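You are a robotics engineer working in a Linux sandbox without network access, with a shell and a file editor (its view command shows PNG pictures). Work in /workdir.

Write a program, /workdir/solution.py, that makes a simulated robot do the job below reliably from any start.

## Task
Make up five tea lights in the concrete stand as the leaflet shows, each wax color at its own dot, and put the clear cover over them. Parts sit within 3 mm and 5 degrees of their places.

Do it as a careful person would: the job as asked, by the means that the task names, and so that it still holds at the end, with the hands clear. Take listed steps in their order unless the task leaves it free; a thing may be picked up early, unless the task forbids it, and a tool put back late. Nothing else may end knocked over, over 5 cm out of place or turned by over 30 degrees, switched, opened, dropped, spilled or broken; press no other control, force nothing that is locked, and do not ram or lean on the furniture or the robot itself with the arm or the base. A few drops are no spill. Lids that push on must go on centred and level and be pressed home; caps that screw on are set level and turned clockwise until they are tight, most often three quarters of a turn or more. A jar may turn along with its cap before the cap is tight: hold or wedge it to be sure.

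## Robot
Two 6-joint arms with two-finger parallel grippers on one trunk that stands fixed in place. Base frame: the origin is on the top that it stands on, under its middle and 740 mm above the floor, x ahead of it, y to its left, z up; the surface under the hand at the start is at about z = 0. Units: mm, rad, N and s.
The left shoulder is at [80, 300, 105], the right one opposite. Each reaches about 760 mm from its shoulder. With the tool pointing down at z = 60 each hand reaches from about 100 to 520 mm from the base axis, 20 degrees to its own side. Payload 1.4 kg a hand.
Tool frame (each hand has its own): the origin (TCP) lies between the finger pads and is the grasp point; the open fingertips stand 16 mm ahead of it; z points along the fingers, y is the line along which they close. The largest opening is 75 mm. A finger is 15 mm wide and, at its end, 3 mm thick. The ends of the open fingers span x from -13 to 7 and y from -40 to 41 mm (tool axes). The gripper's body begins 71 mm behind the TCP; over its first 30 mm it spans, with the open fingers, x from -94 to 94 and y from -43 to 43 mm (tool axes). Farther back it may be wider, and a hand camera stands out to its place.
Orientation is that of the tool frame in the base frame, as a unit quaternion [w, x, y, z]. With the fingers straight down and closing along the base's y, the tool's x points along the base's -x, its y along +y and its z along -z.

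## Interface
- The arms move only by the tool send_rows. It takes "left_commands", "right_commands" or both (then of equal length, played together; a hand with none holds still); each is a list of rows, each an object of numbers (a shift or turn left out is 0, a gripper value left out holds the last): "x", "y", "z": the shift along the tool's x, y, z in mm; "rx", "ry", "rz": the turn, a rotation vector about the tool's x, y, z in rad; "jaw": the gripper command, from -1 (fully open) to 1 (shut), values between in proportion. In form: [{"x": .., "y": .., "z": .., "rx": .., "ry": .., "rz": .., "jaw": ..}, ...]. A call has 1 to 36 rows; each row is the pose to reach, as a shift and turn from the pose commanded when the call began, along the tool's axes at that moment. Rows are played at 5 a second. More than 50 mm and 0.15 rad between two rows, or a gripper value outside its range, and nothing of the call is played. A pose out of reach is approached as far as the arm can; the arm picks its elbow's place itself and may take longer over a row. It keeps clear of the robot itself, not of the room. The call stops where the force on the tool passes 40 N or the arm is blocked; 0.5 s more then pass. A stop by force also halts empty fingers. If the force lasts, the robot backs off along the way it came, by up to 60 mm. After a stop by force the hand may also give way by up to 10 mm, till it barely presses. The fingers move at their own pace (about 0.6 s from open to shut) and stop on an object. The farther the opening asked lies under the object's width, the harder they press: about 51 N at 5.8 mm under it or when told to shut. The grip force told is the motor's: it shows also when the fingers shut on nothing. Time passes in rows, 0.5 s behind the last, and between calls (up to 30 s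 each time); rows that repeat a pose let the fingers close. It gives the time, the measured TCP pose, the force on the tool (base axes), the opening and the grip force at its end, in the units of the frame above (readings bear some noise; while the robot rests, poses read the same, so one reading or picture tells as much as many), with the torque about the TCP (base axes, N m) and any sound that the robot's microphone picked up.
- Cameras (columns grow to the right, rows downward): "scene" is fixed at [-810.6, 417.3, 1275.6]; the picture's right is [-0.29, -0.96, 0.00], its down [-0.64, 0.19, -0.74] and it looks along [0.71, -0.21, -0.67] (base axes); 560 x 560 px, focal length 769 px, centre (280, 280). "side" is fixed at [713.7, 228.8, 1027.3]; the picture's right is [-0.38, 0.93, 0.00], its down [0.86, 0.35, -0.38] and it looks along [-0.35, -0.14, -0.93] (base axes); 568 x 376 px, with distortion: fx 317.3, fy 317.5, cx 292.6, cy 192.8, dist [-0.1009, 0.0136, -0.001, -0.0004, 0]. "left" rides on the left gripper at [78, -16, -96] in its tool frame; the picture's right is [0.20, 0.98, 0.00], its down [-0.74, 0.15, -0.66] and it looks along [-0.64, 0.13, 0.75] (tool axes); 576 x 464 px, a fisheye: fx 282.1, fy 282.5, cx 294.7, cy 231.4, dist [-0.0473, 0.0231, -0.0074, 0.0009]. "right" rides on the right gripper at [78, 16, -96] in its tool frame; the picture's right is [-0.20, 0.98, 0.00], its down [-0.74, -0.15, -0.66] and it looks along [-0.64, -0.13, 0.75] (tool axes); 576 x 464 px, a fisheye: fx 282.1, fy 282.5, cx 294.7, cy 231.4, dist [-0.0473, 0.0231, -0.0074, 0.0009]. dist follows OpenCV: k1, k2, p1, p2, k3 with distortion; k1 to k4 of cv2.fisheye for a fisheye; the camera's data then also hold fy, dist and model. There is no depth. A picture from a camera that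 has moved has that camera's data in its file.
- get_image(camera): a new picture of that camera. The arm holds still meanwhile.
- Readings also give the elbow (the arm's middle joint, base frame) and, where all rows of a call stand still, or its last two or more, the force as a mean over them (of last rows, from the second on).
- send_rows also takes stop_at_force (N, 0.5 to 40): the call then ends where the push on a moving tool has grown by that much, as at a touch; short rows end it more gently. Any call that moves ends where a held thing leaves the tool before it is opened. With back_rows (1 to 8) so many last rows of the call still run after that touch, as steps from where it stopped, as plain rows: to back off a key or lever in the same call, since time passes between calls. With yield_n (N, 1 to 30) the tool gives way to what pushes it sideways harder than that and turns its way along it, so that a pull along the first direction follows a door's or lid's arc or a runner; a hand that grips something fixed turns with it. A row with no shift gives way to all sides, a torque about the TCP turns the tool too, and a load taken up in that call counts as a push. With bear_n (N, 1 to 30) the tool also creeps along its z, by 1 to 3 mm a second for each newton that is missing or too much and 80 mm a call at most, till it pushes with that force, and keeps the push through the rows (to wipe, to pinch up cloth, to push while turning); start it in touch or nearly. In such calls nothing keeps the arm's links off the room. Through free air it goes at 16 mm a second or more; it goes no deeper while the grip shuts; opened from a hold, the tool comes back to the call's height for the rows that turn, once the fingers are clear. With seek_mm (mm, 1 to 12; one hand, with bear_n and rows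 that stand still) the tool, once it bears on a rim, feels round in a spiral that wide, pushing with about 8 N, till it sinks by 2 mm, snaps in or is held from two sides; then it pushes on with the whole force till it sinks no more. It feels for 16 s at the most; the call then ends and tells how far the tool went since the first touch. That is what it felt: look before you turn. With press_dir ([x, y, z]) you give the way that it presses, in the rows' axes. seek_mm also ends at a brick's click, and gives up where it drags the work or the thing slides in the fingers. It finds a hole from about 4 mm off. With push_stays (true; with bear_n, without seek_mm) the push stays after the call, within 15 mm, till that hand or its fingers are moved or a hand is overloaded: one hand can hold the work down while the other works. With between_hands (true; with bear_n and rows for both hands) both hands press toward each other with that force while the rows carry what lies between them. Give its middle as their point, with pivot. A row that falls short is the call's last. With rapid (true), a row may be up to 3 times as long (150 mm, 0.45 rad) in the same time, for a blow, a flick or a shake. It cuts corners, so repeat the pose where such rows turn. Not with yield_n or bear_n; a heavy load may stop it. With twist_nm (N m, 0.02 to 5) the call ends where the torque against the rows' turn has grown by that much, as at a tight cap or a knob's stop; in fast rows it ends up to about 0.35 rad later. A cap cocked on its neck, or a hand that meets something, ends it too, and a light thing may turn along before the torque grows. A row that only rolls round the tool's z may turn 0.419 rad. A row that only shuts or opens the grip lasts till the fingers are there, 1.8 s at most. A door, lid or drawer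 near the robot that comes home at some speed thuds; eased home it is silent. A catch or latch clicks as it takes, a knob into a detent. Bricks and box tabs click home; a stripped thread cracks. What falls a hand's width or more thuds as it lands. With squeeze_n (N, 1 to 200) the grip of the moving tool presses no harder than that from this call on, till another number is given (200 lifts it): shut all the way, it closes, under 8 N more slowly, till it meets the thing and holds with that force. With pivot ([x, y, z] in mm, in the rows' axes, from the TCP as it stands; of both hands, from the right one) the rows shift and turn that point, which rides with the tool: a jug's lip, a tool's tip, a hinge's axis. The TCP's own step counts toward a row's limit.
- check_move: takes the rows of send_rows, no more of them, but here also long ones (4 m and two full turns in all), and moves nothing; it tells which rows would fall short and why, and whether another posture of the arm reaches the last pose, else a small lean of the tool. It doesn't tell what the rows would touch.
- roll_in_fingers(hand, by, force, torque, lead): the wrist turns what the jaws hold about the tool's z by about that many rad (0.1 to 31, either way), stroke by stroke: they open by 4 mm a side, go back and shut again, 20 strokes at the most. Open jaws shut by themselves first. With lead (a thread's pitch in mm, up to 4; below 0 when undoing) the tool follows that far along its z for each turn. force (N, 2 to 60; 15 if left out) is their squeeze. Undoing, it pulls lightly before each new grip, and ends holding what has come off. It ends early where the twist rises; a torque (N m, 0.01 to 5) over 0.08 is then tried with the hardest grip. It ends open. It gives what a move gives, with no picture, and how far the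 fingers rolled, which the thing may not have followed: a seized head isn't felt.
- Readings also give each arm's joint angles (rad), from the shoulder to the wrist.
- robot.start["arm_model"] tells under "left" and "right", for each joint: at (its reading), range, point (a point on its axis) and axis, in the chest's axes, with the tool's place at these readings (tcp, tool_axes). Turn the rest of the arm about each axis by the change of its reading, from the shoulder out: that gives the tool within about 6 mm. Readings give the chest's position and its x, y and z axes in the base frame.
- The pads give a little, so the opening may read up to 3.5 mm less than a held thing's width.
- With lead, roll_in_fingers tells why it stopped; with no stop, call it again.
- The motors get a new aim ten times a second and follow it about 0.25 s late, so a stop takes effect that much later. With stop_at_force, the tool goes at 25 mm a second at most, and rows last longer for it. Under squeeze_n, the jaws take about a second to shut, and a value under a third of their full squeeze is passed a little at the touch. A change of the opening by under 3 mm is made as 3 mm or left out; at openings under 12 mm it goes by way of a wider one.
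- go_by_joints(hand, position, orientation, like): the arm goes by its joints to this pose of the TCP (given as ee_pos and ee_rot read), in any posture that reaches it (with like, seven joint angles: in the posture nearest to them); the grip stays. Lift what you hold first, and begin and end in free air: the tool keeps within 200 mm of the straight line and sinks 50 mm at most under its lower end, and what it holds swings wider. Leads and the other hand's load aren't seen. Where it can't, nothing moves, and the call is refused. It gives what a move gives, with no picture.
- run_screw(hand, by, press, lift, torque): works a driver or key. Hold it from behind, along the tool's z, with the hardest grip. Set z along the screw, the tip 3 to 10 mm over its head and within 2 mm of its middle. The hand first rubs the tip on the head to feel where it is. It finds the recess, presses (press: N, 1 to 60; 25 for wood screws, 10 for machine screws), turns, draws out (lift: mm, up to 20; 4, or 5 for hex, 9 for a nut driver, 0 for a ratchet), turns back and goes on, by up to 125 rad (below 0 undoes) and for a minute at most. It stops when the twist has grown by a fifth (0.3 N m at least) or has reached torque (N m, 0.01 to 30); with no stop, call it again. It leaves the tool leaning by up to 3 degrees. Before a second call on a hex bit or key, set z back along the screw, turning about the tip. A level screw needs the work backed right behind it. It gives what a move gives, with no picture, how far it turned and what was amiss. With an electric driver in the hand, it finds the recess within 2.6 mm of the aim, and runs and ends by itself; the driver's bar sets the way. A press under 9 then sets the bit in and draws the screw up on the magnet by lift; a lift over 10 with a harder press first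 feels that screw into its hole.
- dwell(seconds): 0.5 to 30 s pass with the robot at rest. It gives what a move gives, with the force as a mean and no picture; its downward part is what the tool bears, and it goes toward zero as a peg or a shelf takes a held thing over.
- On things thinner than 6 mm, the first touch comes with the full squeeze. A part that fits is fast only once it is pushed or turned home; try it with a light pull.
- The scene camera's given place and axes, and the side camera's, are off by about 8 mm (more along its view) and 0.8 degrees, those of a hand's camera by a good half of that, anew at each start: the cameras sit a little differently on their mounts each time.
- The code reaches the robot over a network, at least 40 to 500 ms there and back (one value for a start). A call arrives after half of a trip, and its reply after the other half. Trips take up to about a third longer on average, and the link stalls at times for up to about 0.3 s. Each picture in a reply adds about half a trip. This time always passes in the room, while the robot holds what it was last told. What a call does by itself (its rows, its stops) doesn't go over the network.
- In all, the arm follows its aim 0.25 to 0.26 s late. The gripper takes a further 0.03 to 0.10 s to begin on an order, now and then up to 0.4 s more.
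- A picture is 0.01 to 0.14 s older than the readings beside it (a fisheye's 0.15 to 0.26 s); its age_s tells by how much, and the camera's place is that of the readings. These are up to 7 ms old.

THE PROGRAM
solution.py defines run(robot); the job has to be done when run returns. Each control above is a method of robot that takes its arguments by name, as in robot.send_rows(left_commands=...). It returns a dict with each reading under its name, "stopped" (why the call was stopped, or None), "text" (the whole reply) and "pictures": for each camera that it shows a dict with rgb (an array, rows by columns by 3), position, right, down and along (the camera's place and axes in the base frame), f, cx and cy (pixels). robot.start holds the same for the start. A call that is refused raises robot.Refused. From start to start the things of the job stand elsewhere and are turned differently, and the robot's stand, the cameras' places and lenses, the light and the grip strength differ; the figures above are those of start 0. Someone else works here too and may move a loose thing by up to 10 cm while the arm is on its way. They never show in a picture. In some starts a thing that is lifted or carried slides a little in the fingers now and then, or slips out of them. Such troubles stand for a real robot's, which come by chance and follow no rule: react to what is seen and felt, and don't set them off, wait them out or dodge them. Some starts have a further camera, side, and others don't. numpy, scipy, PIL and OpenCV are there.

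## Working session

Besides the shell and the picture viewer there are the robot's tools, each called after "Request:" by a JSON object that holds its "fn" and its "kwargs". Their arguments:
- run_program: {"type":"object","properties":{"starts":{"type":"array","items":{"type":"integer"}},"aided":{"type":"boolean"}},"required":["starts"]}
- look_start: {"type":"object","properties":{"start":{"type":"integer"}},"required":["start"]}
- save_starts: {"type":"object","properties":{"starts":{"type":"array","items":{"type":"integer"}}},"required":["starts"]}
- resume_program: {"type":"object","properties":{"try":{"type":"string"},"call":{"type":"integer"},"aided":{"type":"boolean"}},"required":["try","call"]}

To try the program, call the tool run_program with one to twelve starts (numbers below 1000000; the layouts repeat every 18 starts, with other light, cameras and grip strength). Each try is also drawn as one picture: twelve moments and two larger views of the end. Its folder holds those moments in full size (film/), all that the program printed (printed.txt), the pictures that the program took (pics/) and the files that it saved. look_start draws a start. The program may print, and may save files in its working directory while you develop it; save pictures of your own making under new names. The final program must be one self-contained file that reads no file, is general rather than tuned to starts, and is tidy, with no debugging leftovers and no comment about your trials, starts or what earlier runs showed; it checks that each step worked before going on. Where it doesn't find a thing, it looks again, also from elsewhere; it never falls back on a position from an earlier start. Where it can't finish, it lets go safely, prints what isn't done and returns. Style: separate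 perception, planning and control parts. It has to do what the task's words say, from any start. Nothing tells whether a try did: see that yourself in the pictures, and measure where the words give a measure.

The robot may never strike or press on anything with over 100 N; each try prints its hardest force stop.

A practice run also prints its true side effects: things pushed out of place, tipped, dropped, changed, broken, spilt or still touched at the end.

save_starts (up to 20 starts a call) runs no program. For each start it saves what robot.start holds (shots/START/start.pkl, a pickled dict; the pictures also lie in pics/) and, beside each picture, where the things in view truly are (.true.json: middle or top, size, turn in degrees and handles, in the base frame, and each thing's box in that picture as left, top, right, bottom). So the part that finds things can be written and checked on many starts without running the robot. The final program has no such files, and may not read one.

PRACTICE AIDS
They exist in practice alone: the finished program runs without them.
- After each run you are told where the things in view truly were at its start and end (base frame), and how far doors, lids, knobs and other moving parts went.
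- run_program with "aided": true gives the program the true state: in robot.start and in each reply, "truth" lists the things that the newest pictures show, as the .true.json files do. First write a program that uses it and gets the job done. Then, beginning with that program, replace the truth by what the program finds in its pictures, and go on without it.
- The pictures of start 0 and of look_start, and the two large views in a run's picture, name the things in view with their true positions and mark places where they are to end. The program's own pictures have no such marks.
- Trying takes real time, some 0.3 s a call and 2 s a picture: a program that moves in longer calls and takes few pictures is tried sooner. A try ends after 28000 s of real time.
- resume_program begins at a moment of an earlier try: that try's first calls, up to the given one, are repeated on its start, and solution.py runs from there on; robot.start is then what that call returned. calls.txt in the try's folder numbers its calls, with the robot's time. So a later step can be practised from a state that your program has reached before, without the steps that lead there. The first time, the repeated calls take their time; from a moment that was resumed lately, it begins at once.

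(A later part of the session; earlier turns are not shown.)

```bash
cd /workdir && cat src/s5_scene.py src/s5_sight.py
```

```text
from s4_estimate import *  # dev
# ======================================================================================
# Perception, part 5: the map of the table
# ======================================================================================

LAYERS = ("cup", "wick", "wax")  # what goes into each pocket, in this order
ON_TOP = "top"  # stands for a pocket where the cover's place is meant
FOUND, ABSENT, UNCLEAR = "found", "absent", "unclear"
GONE = 2  # so many looks in a row must lack a thing
WIDEST = {"cup": 18.0, "wick": 20.0, "wax": 45.0, "stand": 36.0, "cover": 20.0}  # how far off a thing is still known again
ROUND_FREEDOM = [5.0, 5.0, 2.0, 0.004, 0.004, 0.001]
LONG_FREEDOM = [5.0, 5.0, 5.0, 0.03, 0.03, 0.05]
CELLS = grid(np.arange(-100.0, 860.0, 25.0), np.arange(-700.0, 760.0, 25.0), [0.0])[:, :, 0]


@dataclass
class Shot:
    """A hand camera's view, with the posture that it was taken in."""
    hand: str
    q: np.ndarray
    slack: float
    view: View
    with_leaflet: np.ndarray  # the view's mask as it is with the leaflet left in


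class Scene:
    """What is known of the things on the table, and of the parts in the stand."""

    def __init__(self, start, estimate):
        self.estimate = estimate
        self.things = []
        self.stacks = {pocket: [] for pocket in [*range(len(POCKETS)), ON_TOP]}  # the parts in the stand, from the bottom up
        self.dots = np.zeros((len(POCKETS), len(HUES)))  # votes for the colour of each pocket's dot
        self.carried = None
        self.open_view, self.busy_view = {}, {}  # what each camera can see, with its hand open or holding a part
        for hand in HANDS:
            picture, tool = start["pictures"][hand], estimate.tool(hand)
            estimate.sight(hand, None, fit_fingers(View(picture, estimate.camera(hand)), tool, start[hand + "_opening"]))
            self.open_view[hand], self.busy_view[hand] = (View(picture, estimate.camera(hand)) for _ in range(2))
            self.open_view[hand].hide_gripper(estimate.tool(hand), FULL_OPENING)
            self.busy_view[hand].hide_spheres(estimate.tool(hand)([[0.0, 0.0, FINGERTIP]]), [28.0])
            for opening in (0.0, 35.0):
                self.busy_view[hand].hide_gripper(estimate.tool(hand), opening)
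        overviews = {name: self._masked(picture, name if name in HANDS else None, FULL_OPENING)
                     for name, picture in start["pictures"].items()}
        self.leaflet = None
        self.place_leaflet(list(overviews.values()))
        self.looks, self.grey_looks = np.zeros(CELLS.shape[:2]), np.zeros(CELLS.shape[:2])
        self.table = self._table_cells(overviews["scene"])

    def _table_cells(self, view):
        """The cells in reach that an overview doesn't show to be off the table."""
        view.hide_leaflet(self.leaflet, 10.0)
        maybe = (~view.shows(CELLS) | is_grey(view, CELLS, 0.3)).astype(np.uint8)
        in_reach = np.min([norm(CELLS - ARM_BASE[hand]) for hand in HANDS], 0) < 800.0
        beside = self.leaflet.local(CELLS)
        return (cv2.dilate(maybe, np.ones((3, 3))) > 0) & in_reach & (leaflet_distance(beside) > 0.0) & (beside[..., 1] < 130.0)

    def place_leaflet(self, views):
        robot = np.vstack([robot_spheres(hand, self.estimate.joints(hand))[0] for hand in HANDS])
        self.leaflet = find_leaflet(views, robot, self.leaflet)

    def _masked(self, picture, carrier, opening):
        view = View(picture, self.estimate.camera(carrier) if carrier else Camera(picture))
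        view.hide_mast()
        for hand in HANDS:
            if hand == carrier:
                view.hide_gripper(self.estimate.tool(hand), opening)
                view.hide_spheres(*column_spheres(hand))
            else:
                centres, radii = robot_spheres(hand, self.estimate.joints(hand))
                view.hide_spheres(centres, radii + 8.0)
        return view

    def shot(self, hand, picture, opening):
        view = self._masked(picture, hand, opening)
        shot = Shot(hand, self.estimate.q[hand], self.estimate.slack[hand], view, view.clear.copy())
        view.hide_leaflet(self.leaflet, 8.0)
        return shot

    # ---- what the map tells

    def of_kind(self, kind):
        """The things of a kind on the table, save those that are missed at their places."""
        return [thing for thing in self.things if thing.kind == kind and thing.misses < GONE]

    def one(self, kind):
        return next(iter(self.of_kind(kind)), None)

    @property
    def filled(self):
        return [len(self.stacks[pocket]) for pocket in range(len(POCKETS))]

    @property
    def seated(self):
        return [part for parts in self.stacks.values() for part in parts]

    def pockets_without(self, kind):
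        pockets = range(len(POCKETS)) if kind in LAYERS else [ON_TOP]
        return [pocket for pocket in pockets if all(part.kind != kind for part in self.stacks[pocket])]

    def lacking(self, kind):
        """How many more things of a kind there should be on the table."""
        wanted = 1 if kind == "stand" else len(self.pockets_without(kind))
        return wanted - len(self.of_kind(kind)) - (self.carried is not None and self.carried.kind == kind)

    def middle(self, pocket):
        return self.one("stand").pose([0.0 if pocket == ON_TOP else POCKETS[pocket], 0.0, 0.0])

    def pocket(self, pocket):
        """Where the next part goes: the middle of the pocket, or of the cup in it."""
        return at_height(self.stacks[pocket][0].place, 0.0) if self.stacks[pocket] else self.middle(pocket)

    def pockets_for(self, thing):
        """The pockets that lack a part; a wax blank has only the one with its colour."""
        pockets = self.pockets_without(thing.kind)
        if thing.kind == "wax":
            blanks = [thing] + [blank for blank in self.of_kind("wax") if blank is not thing]
            likeness = unit(np.array([blank.votes for blank in blanks])) @ unit(self.dots[pockets]).T
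            pockets = [pockets[k] for row, k in zip(*linear_sum_assignment(-likeness)) if row == 0 and likeness[0, k] > 0.3]
        return pockets

    def solids(self, without=()):
        """Upright cylinders (x, y, top, radius) and boxes (pose, top) that stand for all but some things."""
        things = [thing for thing in self.things + self.seated if thing not in without]
        cylinders = [(*(thing.place + HEIGHT[thing.kind] * UP), 2.5 if thing.kind == "wick" else RADIUS[thing.kind] + 0.6)
                     for thing in things if thing.kind in RADIUS]
        return np.reshape(cylinders, (-1, 4)), [(thing.pose, HEIGHT[thing.kind]) for thing in things if thing.kind not in RADIUS]

    def room(self, place, without=None):
        """Distance of a place from the nearest known thing."""
        distances = [leaflet_distance(self.leaflet.local(place)) + 10.0, norm(place[:2]) - 45.0]
        for thing in self.things:
            local = thing.pose.local(place)[:2]
            if thing is not without and thing.misses < GONE:
                distances.append(norm(local) - RADIUS[thing.kind] if thing.kind in RADIUS else box_distance(np.abs(local) - OUTLINE))
        return min(distances)

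    def bare_places(self):
        """Places with bare table all round."""
        bare = cv2.erode((self.grey_looks > 0.6 * self.looks).astype(np.uint8), np.ones((3, 3))) > 0
        return [place for place in CELLS[bare] if place[0] > 120.0 and all(bearing(hand, place)[1] > 170.0 for hand in HANDS)]

    # ---- what the hands change

    def take(self, thing):
        self.things.remove(thing)
        self.carried, thing.tried = thing, []

    def put(self, pose):
        """The carried thing now stands on the table."""
        self.estimate.loosen(self.carried, 3.0, pose)
        self.things.append(self.carried)
        self.carried = None

    def lose(self, pose):
        """The carried thing has fallen from a pose, and has to be looked for."""
        self.carried.misses = GONE
        self.put(pose)

    def seat(self, pocket):
        """The carried part now sits in a pocket."""
        part = self.estimate.add(self.carried.kind, Pose(self.one("stand").pose.local(self.pocket(pocket))), 1.0)
        part.stand, self.carried = self.one("stand"), None
        self.stacks[pocket].append(part)
        self.estimate.loosen(part.stand, 0.3)
        return part

    def unseat(self, pocket, thing):
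        """The top part of a pocket is out of it again, and counts as the carried thing that it was before."""
        self.stacks[pocket].pop()
        self.carried = thing

    # ---- what the pictures tell

    def outline(self, kind, pose, eye, thing=None):
        """The edges of a thing at a pose that other things leave in sight, and their share of them all."""
        local_eye, seated = pose.local(eye), thing is not None and thing.stand is not None
        if kind in RADIUS:
            whole = part_outline(kind, local_eye, seated)
        else:
            whole = stand_outline(local_eye, self.filled) if kind == "stand" else cover_outline(local_eye)
        hiding = [(other.place + HEIGHT[other.kind] * UP, RADIUS[other.kind])
                  for other in self.of_kind("cup") + self.of_kind("wax") if other is not thing]
        if kind != "stand" and not seated and self.one("stand"):
            hiding += [(self.one("stand").pose([along, 0.0, 32.0 if self.seated else 18.0]), 27.0)
                       for along in np.linspace(-100.0, 100.0, 9)]
        part = unhidden(whole, local_eye, [(*pose.local(top), radius) for top, radius in hiding])
        return part, len(part) / max(len(whole), 1)

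    def match(self, view, kind, pose, reach, thing=None):
        """Fits a thing within `reach` of a pose. Returns the verdict and the fit."""
        eye = view.camera.pose.p
        distance, height = norm(eye - pose.p), eye[2] - pose.p[2]
        steep_enough = height > distance * (0.25 if distance < 200.0 else 0.4 if kind in RADIUS else 0.3)
        if distance > (240.0 if pose.p[2] and kind in RADIUS else 380.0 if kind == "wick" else 480.0) or not steep_enough:
            return UNCLEAR, None
        least = 0.45 if kind in RADIUS and thing else 0.55 if kind in RADIUS else 0.14 if thing and distance < 220.0 else 0.3
        outline, share = self.outline(kind, pose, eye, thing)
        if len(outline) < 8 or share * view.shows(pose(outline.points)).mean() < least:
            return UNCLEAR, None
        if kind in RADIUS:
            found = fit(view, outline, search(view, outline, pose, reach), ROUND_FREEDOM)
        else:
            pose = search(view, outline, pose, reach, reach / 250.0)
            found = fit(view, self.outline(kind, pose, eye, thing)[0], pose, LONG_FREEDOM, (4.0, 3.0, 2.0, 1.5))
        found.seen *= share
        if found.seen > least and self._bears_out(view, kind, found, thing):
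            return self._judge_ends(view, found.pose, reach > 12.0) if kind == "stand" else FOUND, found
        plain = found.seen > (0.85 if kind in RADIUS else 0.5) and distance < 300.0 and height > 0.55 * distance
        return ABSENT if plain and found.support < (0.55 if kind in ("wick", "wax") else 0.45) else UNCLEAR, found

    def _judge_ends(self, view, pose, mistakable):
        """The verdict on a stand by its ends, as the rest of it fits as well when it is a pocket off."""
        def end_fit(end, beyond):
            tried = pose @ Pose(end * beyond * heading(0.0))
            outline = stand_outline(tried.local(view.camera.pose.p), self.filled)
            return fit(view, outline[end * outline.points[:, 0] > 74.0], tried, [0.5] * 3 + [0.001] * 3, (2.0,))

        ends = {end: found.support for end in (-1.0, 1.0) if (found := end_fit(end, 0.0)).seen > 0.35}
        if min(ends.values(), default=1.0) < 0.25:
            return ABSENT
        rivals = {end: end_fit(end, POCKETS[3]) for end in ends if mistakable}
        margins = [ends[end] - rival.support for end, rival in rivals.items() if rival.seen > 0.35]
        return UNCLEAR if mistakable and min(margins, default=0.0) < 0.53 else FOUND

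    @staticmethod
    def _bears_out(view, kind, found, thing):
        """Whether a fit is a thing of its kind. One that isn't expected has to look the part in more than its edges."""
        if kind == "wick" and thing and thing.stand:
            return found.support > 0.58
        if kind == "wick":
            known = thing and thing.hits > 1.0 and norm(found.pose.p - thing.place) < 4.0
            stem = None if known else stem_contrast(view, found.pose)
            return found.support > (0.65 if known else 0.75) and (stem is None or stem > 0.06)
        if kind in RADIUS and not thing:
            top = found.pose(HEIGHT[kind] * UP)
            around = circle(top, RADIUS[kind] + 8.0, BRIGHT, 16).points
            if colour_votes(view, top, 10.0)[1] != (kind == "wax") or is_grey(view, around, 0.3).mean() < 0.4 * (kind == "cup"):
                return False
        if kind in RADIUS:
            return found.support > (0.55 if kind == "cup" else 0.7)
        return found.support > 0.6 and len(found.outline) > 25 and (kind == "stand" or found.weakest > 0.4)

    def track(self, shot, thing):
        """Looks for a thing at its place, and takes in what is seen."""
        view, estimate = shot.view, self.estimate
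        view.camera = estimate.camera(shot.hand)
        scale = norm(view.camera.pose.p - thing.place) / view.camera.focal[0]
        reach = np.clip(3.5 * scale * estimate.doubt(shot.hand, thing) + 2.0, 4.0, WIDEST[thing.kind])
        verdict, found = self.match(view, thing.kind, thing.pose, reach, thing)
        if verdict == FOUND and thing.votes.any() and reach > 12.0:
            votes = colour_votes(view, found.pose(HEIGHT["wax"] * UP), 10.0)[0]
            verdict = FOUND if unit(votes) @ unit(thing.votes) > 0.7 else UNCLEAR
        if verdict == FOUND and not self._take_in(shot, thing, found):
            verdict = UNCLEAR
            if found.support > 0.75 and found.seen > 0.4 and not thing.stand:
                estimate.loosen(thing, 3.0)
                verdict = FOUND if self._take_in(shot, thing, found) else UNCLEAR
        thing.misses += verdict == ABSENT
        return verdict

    def _take_in(self, shot, thing, found):
        view = shot.view
        if not self.estimate.sight(shot.hand, thing, found, 0.5 if thing.kind in ("cup", "cover") or thing.stand else 0.25):
            return False
        view.camera = self.estimate.camera(shot.hand)
        thing.hits += found.support * (200.0 / norm(view.camera.pose.p - thing.place)) ** 2
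        thing.misses = 0
        if thing.kind == "wax":
            thing.votes += colour_votes(view, thing.place + HEIGHT["wax"] * UP, 10.0)[0]
        for pocket, level in enumerate(self.filled if thing.kind == "stand" else []):
            if not level:
                self.dots[pocket] += colour_votes(view, thing.pose([POCKETS[pocket], 0.0, FLOOR]), 5.0)[0]
        return True

    def _enter(self, kind, pose, spread=40.0):
        """Puts a thing on the map. It is taken for the nearest one of its kind that is missed, if there is one."""
        missed = [thing for thing in self.things if thing.kind == kind and thing.misses >= GONE]
        if not missed:
            self.things.append(self.estimate.add(kind, pose, spread))
            return self.things[-1]
        thing = min(missed, key=lambda thing: norm(thing.place - pose.p))
        if norm(thing.place - pose.p) > 10.0:
            thing.tried = []
        self.estimate.loosen(thing, spread, pose)
        thing.votes, thing.hits, thing.misses = 0.0 * thing.votes, 0.0, 0
        return thing

    def discover(self, shot, kind):
        """Adds the things of a kind that a shot shows and the map lacks."""
        view = shot.view
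        view.camera = self.estimate.camera(shot.hand)
        if kind == "stand":
            pose, score = stand_place(view)
            for old in [thing for thing in self.things if thing.kind == kind]:
                pose = on_table(*pose.p[:2], old.pose.yaw + wrap(pose.yaw - old.pose.yaw, np.pi))
            verdict, found = self.match(view, kind, pose, 14.0) if score > (0.5 if self.seated else 0.7) else (UNCLEAR, None)
            if verdict == FOUND and found.support > 0.78:
                self.dots[np.equal(self.filled, 0)] = 0.0
                self._take_in(shot, self._enter(kind, found.pose), found)
            return
        for place in wax_places(view) if kind == "wax" else ring_places(view, kind):
            near = norm(place - view.camera.pose.p) < 400.0 and self.table[norm(CELLS - place) < 30.0].any()
            if near and self.room(place, self.one("cover")) > RADIUS[kind] - 5.0:
                verdict, found = self.match(view, kind, Pose(place), 6.0 if kind == "wax" else 2.0)
                if verdict == FOUND:
                    self._take_in(shot, self._enter(kind, found.pose), found)

    def replay(self, shots):
        """Goes through shots with each arm's posture recalled, and then returns to the present ones."""
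        estimate = self.estimate
        present = {hand: (estimate.q[hand], estimate.slack[hand]) for hand in HANDS}
        for shot in shots:
            estimate.recall(shot.hand, shot.q, shot.slack)
            yield shot
            shot.view.shed()
        for hand in HANDS:
            estimate.recall(hand, *present[hand])

    def update(self, shot):
        """Tracks all things in a shot, the easiest first. Returns the verdict on each."""
        order = ("stand", "wax", "wick", "cup", "cover")
        verdicts = {thing: self.track(shot, thing) for thing in sorted(self.things, key=lambda thing: order.index(thing.kind))}
        if self.one("stand"):
            in_sight = [part for parts in self.stacks.values() for part in parts
                        if part.kind == "cup" or part is parts[-1] and part.kind != "cover"]
            verdicts.update({part: self.track(shot, part) for part in in_sight})
        return verdicts

    def observe(self, shot):
        """Tracks what is on the map and adds what it lacks. Returns the verdict on each thing."""
        verdicts = self.update(shot)
        for kind in ("stand", *LAYERS):
            if self.lacking(kind) > 0 and (kind == "stand" or self.one("stand")):
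                self.discover(shot, kind)
        return verdicts

    def survey(self, shots):
        """Fills the map from shots. Stand and wax, which can't be mistaken, first settle the arms' errors."""
        for kinds in (("stand",), ("wax",), ("cup", "wick")):
            kinds = [kind for kind in kinds if self.lacking(kind) > 0]
            for shot in self.replay(shots if kinds else []):
                self.update(shot)
                for kind in kinds:
                    if kind != "stand" or self.lacking(kind):
                        self.discover(shot, kind)
        if self.lacking("cover"):
            missed = [thing for thing in self.things if thing.kind == "cover" and len(shots) < 10]
            area = (missed[0].place, 260.0) if missed else (CELLS[self.table].mean(0), 520.0)
            pose, score = cover_place([shot.view for shot in shots], *area)
            if score > 0.2:
                self._enter("cover", pose, 6.0)
        tally = Counter()
        for shot in self.replay(shots):
            for thing, verdict in self.update(shot).items():
                tally[thing] += (verdict == FOUND) - (verdict == ABSENT)
            shown = shows_well(shot.view, shot.view.camera, CELLS)
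            self.looks += shown
            self.grey_looks += shown & is_grey(shot.view, CELLS, 0.55)
        self.things = [thing for thing in self.things if tally[thing] >= 0 or thing.kind == "stand"]
        for kind in LAYERS:
            for thing in sorted(self.of_kind(kind), key=lambda thing: thing.hits)[:max(-self.lacking(kind), 0)]:
                self.things.remove(thing)
        if len(shots) > 15 and self.one("stand"):
            for shot in shots:
                shot.view.clear = shot.with_leaflet
            self.place_leaflet([shot.view for shot in shots])
from s5_scene import *  # dev
# ======================================================================================
# Perception, part 6: parts in the fingers
# ======================================================================================

PINCH = np.array([0.0, 0.0, 9.0])  # the point of the tool that a part turns about when it slides
# Takes the tool frame to one in which the pads lie level and x runs along the camera's line of sight.
PADS = Pose(R=turn(2, -0.93) @ turn(0, np.pi / 2))


@dataclass(eq=False)
class Load:
    """A part in the fingers. Its foot's pose is kept in the frame of the hand's camera."""
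    kind: str
    seen: Pose
    attempts: int = 0  # how often it was brought to the stand

    def fit(self, view, seat, reach, depth):
        """Fits a round part that may have slid between the pads. The fit's pose is in the camera's frame."""
        view = view.through(PADS @ seat)
        foot = view.camera.pose @ self.seen
        pivot = Pose(foot.local(PADS(PINCH)))
        outline = part_outline(self.kind, foot.local(view.camera.pose.p))
        outline.points = outline.points - pivot.p
        found = fit(view, outline, search(view, outline, foot @ pivot, reach, 0.2), [depth, reach, 0.4, 0.01, 0.01, 0.15])
        found.pose = view.camera.pose.inverse() @ found.pose @ pivot.inverse()
        return found

    def follow(self, view, seat):
        """Takes it in if a view plainly shows a round part to have slid."""
        if self.kind in RADIUS:
            found = self.fit(view, seat, 2.0, 0.15)
            if found.support > 0.82 and norm(found.pose.p - self.seen.p) > 1.7:
                self.seen = found.pose

    def hide(self, view):
        """Masks the part in a view of its hand's camera."""
        if self.kind in RADIUS:
            foot = circle(0.0 * UP, RADIUS[self.kind] + 1.0, BRIGHT, 24).points
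            top = foot * (0.2 if self.kind == "wick" else 1.0) + HEIGHT[self.kind] * UP
            view.hide_hull((view.camera.pose @ self.seen)(np.vstack([foot, top])), 3)
```

```bash
cd /workdir && cat src/s4_estimate.py && cat tmp/cd3.py && cat tmp/cv.py
```

```text
from s3_find import *  # dev
# ======================================================================================
# Perception, part 4: where the hands and the things truly are
# ======================================================================================

# An arm's errors, in this order: joint offsets, sag per N m of weight, play of the base joint, shift and
# tilt of the arm's footing, the camera's seat on the gripper, and joint errors that pass as the arm moves on.
OFFSET, SAG, PLAY, FOOTING, SEAT, PASSING = (slice(*ends) for ends in itertools.pairwise((0, 6, 10, 11, 16, 22, 28)))
DEGREE = np.pi / 180
USUAL_ERRORS = DEGREE * np.r_[0.0, 0.35, -0.55, 0.0, 0.0, 0.0, 0.04, 0.15, 0.63, 0.7, 0.12, 0.0, 0.0, 0.0, 0.0, -1.0, [0.0] * 12]
ERROR_SPREAD = np.r_[DEGREE * np.r_[0.6, 0.5, 0.6, 2.0, 2.0, 2.6, 0.05, 0.08, 0.16, 0.4, 0.04],
                     9.0, 3.5, 3.0, [0.25 * DEGREE] * 2, [4.5] * 3, [0.35 * DEGREE] * 3,
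                     DEGREE * np.r_[0.08, 0.03, 0.03, 0.11, 0.07, 0.06]]


@dataclass(eq=False)
class Thing:
    """A part of the job. Its x, y and yaw are kept by the estimate, counted from the stand if it sits in that."""
    kind: str
    state: np.ndarray
    estimate: object = field(repr=False)
    stand: object = None
    votes: np.ndarray = field(default_factory=lambda: np.zeros(len(HUES)))  # for each wax colour
    hits: float = 0.0  # how well it has been seen; a look from 200 mm counts one
    misses: int = 0  # how many of the latest looks lacked it
    tried: list = field(default_factory=list)  # hands and holds that failed to take it from its place

    @property
    def states(self):
        return np.r_[self.state, self.stand.state] if self.stand else self.state

    @property
    def faint(self):
        """Whether its edges are too easily mistaken to tell of anything but its own place."""
        return self.kind == "cover" or (self.kind == "wick" and self.stand is not None)

    @property
    def lift(self):
        return SEAT_HEIGHT[self.kind] * UP if self.stand else 0.0 * UP

    @property
    def pose(self):
        own = on_table(*self.estimate.mean[self.state]).shifted(self.lift)
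        return self.stand.pose @ own if self.stand else own

    @property
    def place(self):
        return self.pose.p


class Estimate:
    """Extended Kalman filter over both arms' errors and the places of things, fed by hand cameras."""

    def __init__(self, readings, cameras):
        self.mean = np.tile(USUAL_ERRORS, 2)
        self.covariance = np.diag(np.tile(ERROR_SPREAD, 2) ** 2)
        self.errors = {hand: np.arange(len(USUAL_ERRORS)) + k * len(USUAL_ERRORS) for k, hand in enumerate(HANDS)}
        self.lenses = cameras
        self.mounts = {hand: readings[hand].inverse() @ cameras[hand].pose for hand in HANDS}
        self.q = {hand: inverse(hand, readings[hand]) for hand in HANDS}
        self.slack = dict.fromkeys(HANDS, 0.0)

    def follow(self, hand, reading):
        """Takes a new reading of the TCP."""
        q = inverse(hand, reading)
        self.recall(hand, q, np.clip(self.slack[hand] + (q[0] - self.q[hand][0]) / USUAL_ERRORS[PLAY][0], -1.0, 1.0))

    def recall(self, hand, q, slack):
        """Puts the arm in a posture; what was known of the passing errors fades with the change."""
        change = q - self.q[hand]
        self.q[hand], self.slack[hand] = q, slack
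        self._fade(hand, np.exp(-np.abs(change) / 0.05 - norm(change) / 0.5))

    def shake(self, hand, sideways):
        """Allows for the joints having been shaken, which leaves the base joint in the middle of its play."""
        self.slack[hand] *= not sideways
        self._fade(hand, np.full(6, 0.85) if sideways else np.array([0.99, 0.85, 0.85, 0.85, 0.99, 0.99]))

    def _fade(self, hand, kept):
        passing = self.errors[hand][PASSING]
        self.mean[passing] *= kept
        self.covariance[passing] *= kept[:, None]
        self.covariance[:, passing] *= kept
        self.covariance[passing, passing] += (1 - kept**2) * ERROR_SPREAD[PASSING] ** 2

    def _joint_errors(self, hand, q, slack, errors):
        total = errors[..., OFFSET] + errors[..., PASSING] + np.zeros_like(q)
        total[..., 1:5] += errors[..., SAG] * gravity_torques(hand, q)
        total[..., :1] -= errors[..., PLAY] * slack
        return total

    @staticmethod
    def _footing(hand, errors):
        """The pose that takes the arm from where it is said to stand to where it does."""
        shift, tilt = errors[..., FOOTING][..., :3], errors[..., FOOTING][..., 3:]
        axes = turn(0, tilt[..., 0]) @ turn(1, tilt[..., 1])
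        return Pose(shift + ARM_BASE[hand] - axes @ ARM_BASE[hand], axes)

    def joints(self, hand):
        q = self.q[hand]
        return q + self._joint_errors(hand, q, self.slack[hand], self.mean[self.errors[hand]])

    def tool(self, hand):
        return self._footing(hand, self.mean[self.errors[hand]]) @ forward(hand, self.joints(hand))

    def seat(self, hand):
        """The camera's pose in the tool frame."""
        return self.mounts[hand].nudged(self.mean[self.errors[hand][SEAT]])

    def camera(self, hand):
        return self.lenses[hand].at(self.tool(hand) @ self.seat(hand))

    def angles_for(self, hand, pose):
        """What the joints will read when the TCP is truly at the pose, or at each of a batch of poses."""
        errors = self.mean[self.errors[hand]]
        footing = self._footing(hand, errors)
        q = wanted = inverse(hand, Pose(footing.local(pose.p), footing.R.T @ pose.R))
        for _ in range(2):
            q = wanted - self._joint_errors(hand, q, 0.0, errors)
        return q

    def reading_for(self, hand, pose):
        return forward(hand, self.angles_for(hand, pose))

    def add(self, kind, pose, spread=40.0):
        size = len(self.mean)
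        self.mean = np.r_[self.mean, pose.p[:2], pose.yaw]
        self.covariance = np.pad(self.covariance, (0, 3))
        thing = Thing(kind, np.arange(size, size + 3), self)
        self.loosen(thing, spread)
        return thing

    def loosen(self, thing, spread, pose=None):
        """Allows for a thing having moved, to about `pose` if that is given."""
        if pose is not None:
            self.mean[thing.state] = *pose.p[:2], pose.yaw
        self.covariance[thing.state, thing.state] += np.array([spread, spread, spread / 150.0]) ** 2

    def _pixels(self, hand, points, states):
        """Pixels of points for a batch of states: the arm's errors, then the thing's states if they are its points."""
        errors, places = states[:, :len(USUAL_ERRORS)], states[:, len(USUAL_ERRORS):]
        if places.size:
            q = self.q[hand]
            origins, axes = link_frames(hand, q + self._joint_errors(hand, q, self.slack[hand], errors))
            for place in np.split(places, places.shape[1] // 3, 1):
                points = points @ turn(2, place[:, 2]).transpose(0, 2, 1) + place[:, None] * [1, 1, 0]
            footing = self._footing(hand, errors)
            points = ((points - footing.p[:, None]) @ footing.R - origins[-1][:, None]) @ axes[-1]
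        mount, seats = self.mounts[hand], errors[:, SEAT]
        local = (points - mount.p - seats[:, None, :3]) @ (Rotation.from_rotvec(seats[:, 3:]).as_matrix() @ mount.R)
        return self.lenses[hand].pixels(local)

    def doubt(self, hand, thing):
        """By how many pixels a thing may be off the place where the camera expects it (one deviation)."""
        used = np.r_[self.errors[hand], thing.states]
        pixels = self._pixels(hand, thing.lift[None], self.mean[used] + 1e-5 * np.eye(len(used) + 1, len(used), -1))
        slopes = (pixels[1:, 0] - pixels[0, 0]) / 1e-5
        return np.sqrt(np.linalg.eigvalsh(slopes.T @ self.covariance[np.ix_(used, used)] @ slopes)[-1])

    def sight(self, hand, thing, found, blur=0.3, gate=4.5):
        """Takes in the edges of a thing (None: the hand's own fingers) unless they are over `gate` deviations off.

        Each group of edges may be off as a whole by `blur` pixels. Returns whether they were taken in.
        """
        used, points = self.errors[hand], found.outline.points
        if thing is not None:
            used, points = np.r_[used, thing.states], points + thing.lift
        together = found.outline.group[:, None] == found.outline.group
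        noise = 0.4**2 * np.eye(len(points)) + blur**2 * together * (1.0 + found.normals @ found.normals.T)
        state = prior = self.mean[used]
        for _ in range(3):
            pixels = self._pixels(hand, points, state + 1e-5 * np.eye(len(used) + 1, len(used), -1))
            misses = ((found.pixels - pixels) * found.normals).sum(-1)
            slopes = (misses[0] - misses[1:]).T / 1e-5
            surprise = misses[0] - slopes @ (prior - state)
            shared = self.covariance[:, used] @ slopes.T
            gain = np.linalg.solve(slopes @ shared[used] + noise, np.c_[shared.T, surprise]).T
            gain, pull = gain[:-1], gain[-1]
            state = prior + gain[used] @ surprise
        if pull @ slopes @ shared[used] @ pull > gate**2:
            return False
        moved = np.ones(len(self.mean), bool)
        if thing is not None and thing.faint:
            moved = np.isin(np.arange(len(self.mean)), thing.state)
        self.mean += moved * (gain @ surprise)
        self.covariance -= (moved | moved[:, None]) * (gain @ shared.T)
        self.covariance = (self.covariance + self.covariance.T) / 2
        return True
exec(open('cd2.py').read().split('res={}')[0])
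out=[]
for name,n,m,x,st,raw,clear,cam in V:
    if not m: continue
    v=View({'rgb':raw},cam); v.clear=clear; T=on_table(*x); eye=cam.pose.p; row=[name,n]
    for f in (cover_outline,lambda e:whole(e)+feet(e)):
        p=search(v,hid(f(T.local(eye)),T,eye,st),T,9.5,.038)
        F=fit(v,hid(cover_outline(p.local(eye)),p,eye,st),p,LONG_FREEDOM,(4.,3.,2.,1.5))
        w=T.local(cam.on_plane(F.pixels,42.)); pts=F.outline.points; end=np.abs(pts[:,0])>125
        e=np.median(np.abs(w[end,0])-125.7) if end.any() else np.nan; sd=np.abs(w[~end,1])-28.7 if (~end).any() else [np.nan]
        row+=[f'| {F.support:.2f} end {e:.1f} side {sd[0]:.1f},{sd[-1]:.1f}']; out.append((e,sd[0],sd[-1]))
    if np.nanmax(np.abs(out[-2:]))>2.2: print(*row)
o=np.array(out); print(np.nanmedian(o[::2],0),np.nanpercentile(np.abs(o[::2]),80,0))
from lg import *
s,log=load(rundir(sys.argv[1])); ims=[]
for n in map(int,sys.argv[2:]):
    h,v,B=view_of(log,n); im=v.raw[...,::-1].astype(np.float32); m=np.median(im[60:300,100:480].reshape(-1,3),0)
    im=np.clip((im/m-1)*260+110,0,255).astype(np.uint8).copy()
    for k,c,x,hi,mi in B['things']:
        if k=='cover':
            T=on_table(*x)
            for z,col in((42,(0,255,0)),(0,(0,0,255))):
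                o=lines(np.roll(rectangle(OUTLINE,z),1,0),rectangle(OUTLINE,z),0,9.)
                for q in v.camera.project(T(o.points)): cv2.circle(im,tuple(np.round(q).astype(int)),0,col,-1)
    cv2.putText(im,str(n),(3,14),0,.45,(0,255,255)); ims.append(im[:400])
sheet(ims,3)
```

```bash
cd /workdir && cat lg.py | head -80; cat tmp/cd2.py; cat tmp/cd1.py 2>/dev/null; cat exp/dev.py
```

```text
"""lg.py run [first last] : prints the log of a dev run ; lg.py run -p no... : pictures with beliefs"""
from ds import *
from s9_job import *
def P(t): return Pose(*t)
def short(tag): return '/'.join(t for t in tag.split('/') if t not in ('play','shoot','<lambda>','fill','bring','find_all','stage','advance','fetch','deliver','move','travel','look','push','persist','line_up'))
def near(T,kind,p,col=None):
    c=[t for t in T if kind_of(t['name'])==kind]
    return min(c,key=lambda t:norm(np.array(t['centre'][:2])-p[:2])) if c else None
def show(run,a=0,b=10**9,only=None):
    s,log=load(run)
    for e in log[max(a-1,0):b]:
        r=e['reply']; B=e.get('after')
        if only and only not in e['tag']: continue
        if e['name']=='send_rows':
            h='left' if 'left_commands' in e['args'] else 'right'; rows=e['args'][h+'_commands']; T=P(B['tool'][h])
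            print(e['no'],h[0],short(e['tag']),len(rows),np.array([rows[-1][k] for k in 'xyz']).round(1),'tcp',T.p.round(1),f"p{np.degrees(np.arccos(-T.R[2,2])):.0f} op {r[h+'_opening']} g {r[h+'_gripper_force']}",'F',r[h+'_wrist_force'],r['stopped'] or '')
        else: print(e['no'],'   PIC' if e['name']=='get_image' else e['name'],short(e['tag']))
def prior(log,no):
    return next(e['after'] for e in log[no-2::-1] if 'after' in e)
def view_of(log,no,after=True):
    e=log[no-1]; (h,p),=e['reply']['pictures'].items(); B=e['after'] if after else prior(log,no)
    v=View(rgb(p),Camera(p).at(P(B['cam'][h]))); v.hide_gripper(P(B['tool'][h]),B['opening'][h]); return h,v,B
def pic(log,no,sc=1.,box=None,marks=True):
    h,v,B=view_of(log,no); im=cv2.resize(v.raw[...,::-1],None,fx=sc,fy=sc,interpolation=cv2.INTER_CUBIC); eye=v.camera.pose.p
    items=[(k,on_table(*x),(0,0,255) if m else (0,255,0)) for k,c,x,hi,m in B['things']]
    items+=[(k,P(T),(0,0,255) if m else (255,255,0)) for k,T,x,hi,m in B.get('seated',[]) if k!='wick']
    if B['load']: items.append((B['load'][0],v.camera.pose@P(B['load'][1]),(0,255,255)))
    for k,T,col in items if marks else []:
        o=stand_outline(T.local(eye),B['filled']) if k=='stand' else lines(np.roll(rectangle(OUTLINE,42),1,0),rectangle(OUTLINE,42),0,4.) if k=='cover' else part_outline(k,T.local(eye))
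        pts=T(o.points); pts=pts[v.camera.pose.local(pts)[:,2]>0]
        for q in v.camera.project(pts): cv2.circle(im,tuple(np.round((q+.5)*sc-.5).astype(int)),0 if sc<2 else 1,col,-1)
    if box: im=im[int(box[1]*sc):int(box[3]*sc),int(box[0]*sc):int(box[2]*sc)].copy()
    cv2.putText(im,f"{no} {short(log[no-1]['tag'])}",(3,14),0,.45,(0,255,255)); return im
def sheet(ims,cols,out='/workdir/tmp/m.png'):
    ims=list(ims)
    while len(ims)%cols: ims.append(ims[0]*0)
    cv2.imwrite(out,np.vstack([np.hstack(ims[i:i+cols]) for i in range(0,len(ims),cols)]))
def rundir(x): return x if '/' in x else f'/workdir/runs/{int(x.split("_")[0]):03d}_start{x.split("_")[1]}'
if __name__=='__main__':
    a=sys.argv[1:]; run=rundir(a[0])
    if len(a)>1 and a[1] in('-p','-z','-Z'):
        s,log=load(run); z=a[1]; nos=[int(n) for n in a[2:]]
        sheet([pic(log,n,*{'-p':(1.,None),'-z':(1.6,(120,70,480,330)),'-Z':(3.,(210,130,390,290))}[z]) for n in nos],min(3,len(nos)))
    elif len(a)>1 and not a[1].isdigit(): show(run,only=a[1])
    else: show(run,*map(int,a[1:]))
def moves(run):
    """true moves of things between the pictures that show them"""
    s,log=load(run); known=[]
    for no,r in [(0,s)]+[(e['no'],e['reply']) for e in log]:
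        for t in r.get('truth',[]):
            k=kind_of(t['name']); c=np.array(t['centre'])
            if not k: continue
            if not any(n==t['name'] and norm(c-p)<2.5 for n,p in known):
                known.append((t['name'],c))
                if c[2]<HEIGHT[k]/2+1.5 and no: yield no,t
from lg import *
V=pickle.load(open('cd1.pkl','rb')); rng=np.random.default_rng(0)
def whole(eye):
    top=rectangle(OUTLINE-.3,42.); o=lines(np.roll(top,1,0),top,BRIGHT,3.,4.)
    return o[eye[2]-42>0.55*norm(o.points-eye)]
def feet(eye):
    top=rectangle(OUTLINE-.3,.5)
    near=[k for k in range(4) if (eye-top[k])@unit(np.cross(top[k]-top[k-1],UP))>0.12*(eye[2]-42)]
    o=lines(np.roll(top,1,0)[near],top[near],DARK,6.,4.)
    return o[eye[2]-42>0.55*norm(o.points-eye)]
def hid(o,pose,eye,st):
    S=on_table(*st); return unhidden(o,pose.local(eye),[(*pose.local(S([a,0,32.])),27.) for a in np.linspace(-100,100,9)])
res={}
for name,n,m,x,st,raw,clear,cam in V:
    if not m: continue
    v=View({'rgb':raw},cam); v.clear=clear; T=on_table(*x); eye=cam.pose.p
    for t in range(6):
        T0=T.nudged(np.r_[rng.uniform(-8,8,2),0,0,0,rng.uniform(-.03,.03)]) if t else T; reach=12. if t else 9.5
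        for key,f in (('A',cover_outline),('B',whole),('C',lambda e:whole(e)+feet(e))):
            o=hid(f(T0.local(eye)),T0,eye,st); p=search(v,o,T0,reach,reach/250)
            F=fit(v,hid(cover_outline(p.local(eye)),p,eye,st),p,LONG_FREEDOM,(4.,3.,2.,1.5))
            ok=F.support>.6 and len(F.outline)>25 and F.weakest>.4
            pts=F.outline.points; d=0
            if len(pts):
                dd=((cam.project(F.pose(pts))-cam.project(T(pts)))*F.normals).sum(1)*norm(T(pts)-eye)/282; d=np.percentile(np.abs(dd),90)
            res.setdefault(key,[]).append((ok,d,t,name,n,F.support,F.weakest))
for k,r in res.items():
    ok=np.array([a[0] for a in r]); d=np.array([a[1] for a in r])
    print(k,len(r),'good',(ok&(d<3)).sum(),'false',(ok&(d>=3)).sum(),'rej',(~ok).sum(),'rej-right',(~ok&(d<3)).sum(),Counter((a[3],a[4]) for a in r if a[0] and a[1]>=3).most_common(8))
print('rej B',[(a[3],a[4],round(a[5],2),round(a[6],2),round(a[1],1)) for a in res['B'] if not a[0] and a[2]==0])
"""rectified strips across the cover's near edges: rows = views"""
from lg import *
D=pickle.load(open('cd0.pkl','rb')); logs={}; V=[]
for d,n,m,x in D:
    if d not in logs: logs={d:load(d)[1]}
    h,v,B=view_of(logs[d],n); st=[t for t in B['things'] if t[0]=='stand'][0][2]
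    V.append((d[-12:].replace('_start','_').strip('/'),n,m,x,st,v.raw,v.clear,v.camera))
pickle.dump(V,open('cd1.pkl','wb'))
ims=[]
for name,n,m,x,st,raw,clear,cam in [v for v in V if v[2]][1::4][:24]:
    T=on_table(*x); e=T.local(cam.pose.p); c=cam.project(T(np.array([np.sign(e[0])*95,0,21.])))
    im=raw[...,::-1].astype(np.float32); med=np.median(im[60:300,100:480].reshape(-1,3),0); im=np.clip((im/med-1)*220+115,0,255).astype(np.uint8)
    im=cv2.getRectSubPix(im,(200,200),tuple(map(float,c))); cv2.putText(im,f'{name} {n}',(3,12),0,.4,(0,255,255)); ims.append(im)
sheet(ims,8)
import pickle, time, sys, traceback, os
class Recorder:
    """dev only: records replies (without pixels), the call stack and the program's beliefs"""
    def __init__(s, robot): s._r = robot; s.start = robot.start; s.Refused = robot.Refused; s.log = []; s.job = None
    def __getattr__(s, name):
        f = getattr(s._r, name)
        def call(**k):
            stack = []; fr = sys._getframe(1)
            while fr and fr.f_code.co_name != 'run': stack.append(fr.f_code.co_name); fr = fr.f_back
            if s.log and s.job: s.log[-1]['after'] = belief(s.job)
            t = time.time(); r = f(**k)
            slim = {n: v for n, v in r.items() if n not in ('pictures', 'text')}
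            slim['pictures'] = {c: {n: v for n, v in p.items() if n != 'rgb'} for c, p in r.get('pictures', {}).items()}
            s.log.append(dict(name=name, args=k, reply=slim, tag='/'.join(stack[::-1]), t=t, dt=time.time() - t, cpu=time.process_time(), text=r.get('text', '') if r.get('stopped') else '')); return r
        return call
    def save(s): pickle.dump((s.start, s.log), open('rec.pkl', 'wb'))
def belief(job):
    sc = job.scene; e = sc.estimate; P = lambda T: (T.p, T.R)
    return dict(tool={h: P(e.tool(h)) for h in HANDS}, cam={h: P(e.camera(h).pose) for h in HANDS}, filled=list(sc.filled), leaflet=P(sc.leaflet),
                things=[(t.kind, list(HUES)[t.votes.argmax()] if t.kind == 'wax' else None, np.r_[t.place[:2], t.pose.yaw], t.hits, t.misses) for t in sc.things],
                seated=[(t.kind, P(t.pose), e.mean[t.state].copy(), t.hits, t.misses) for t in sc.seated], doubt={h: job.hands[h].arm.doubt for h in HANDS},
                load=next(((h.load.kind, P(h.load.seen)) for h in job.hands.values() if h.load), None), opening={h: job.hands[h].arm.opening for h in HANDS})
_run, _init = run, Job.__init__
def run(robot):
    robot = Recorder(robot)
    def init(job, r): _init(job, r); robot.job = job
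    Job.__init__ = init
    import builtins; globals()['print'] = lambda *a, **k: builtins.print(f'#{len(robot.log)}', *a, **k)
    t = time.time()
    try: _run(robot)
    except Exception: traceback.print_exc(limit=-4, file=sys.stdout)
    finally:
        if robot.log and robot.job: robot.log[-1]['after'] = belief(robot.job)
        robot.save(); import resource
        print(f'[{len(robot.log)} calls {time.time() - t:.0f}s cpu {time.process_time():.0f}s {resource.getrusage(0).ru_maxrss >> 10}MB {os.uname().nodename[:6]}]')
```

```bash
cd /workdir; ls runs | tail -20
```

```text
027_start133
027_start134
027_start137
027_start139
027_start143
028_start0
029_start0
030_start0
031_start135
031_start136
031_start138
031_start139
031_start140
031_start141
031_start142
031_start144
031_start145
031_start146
031_start147
031_start157
```

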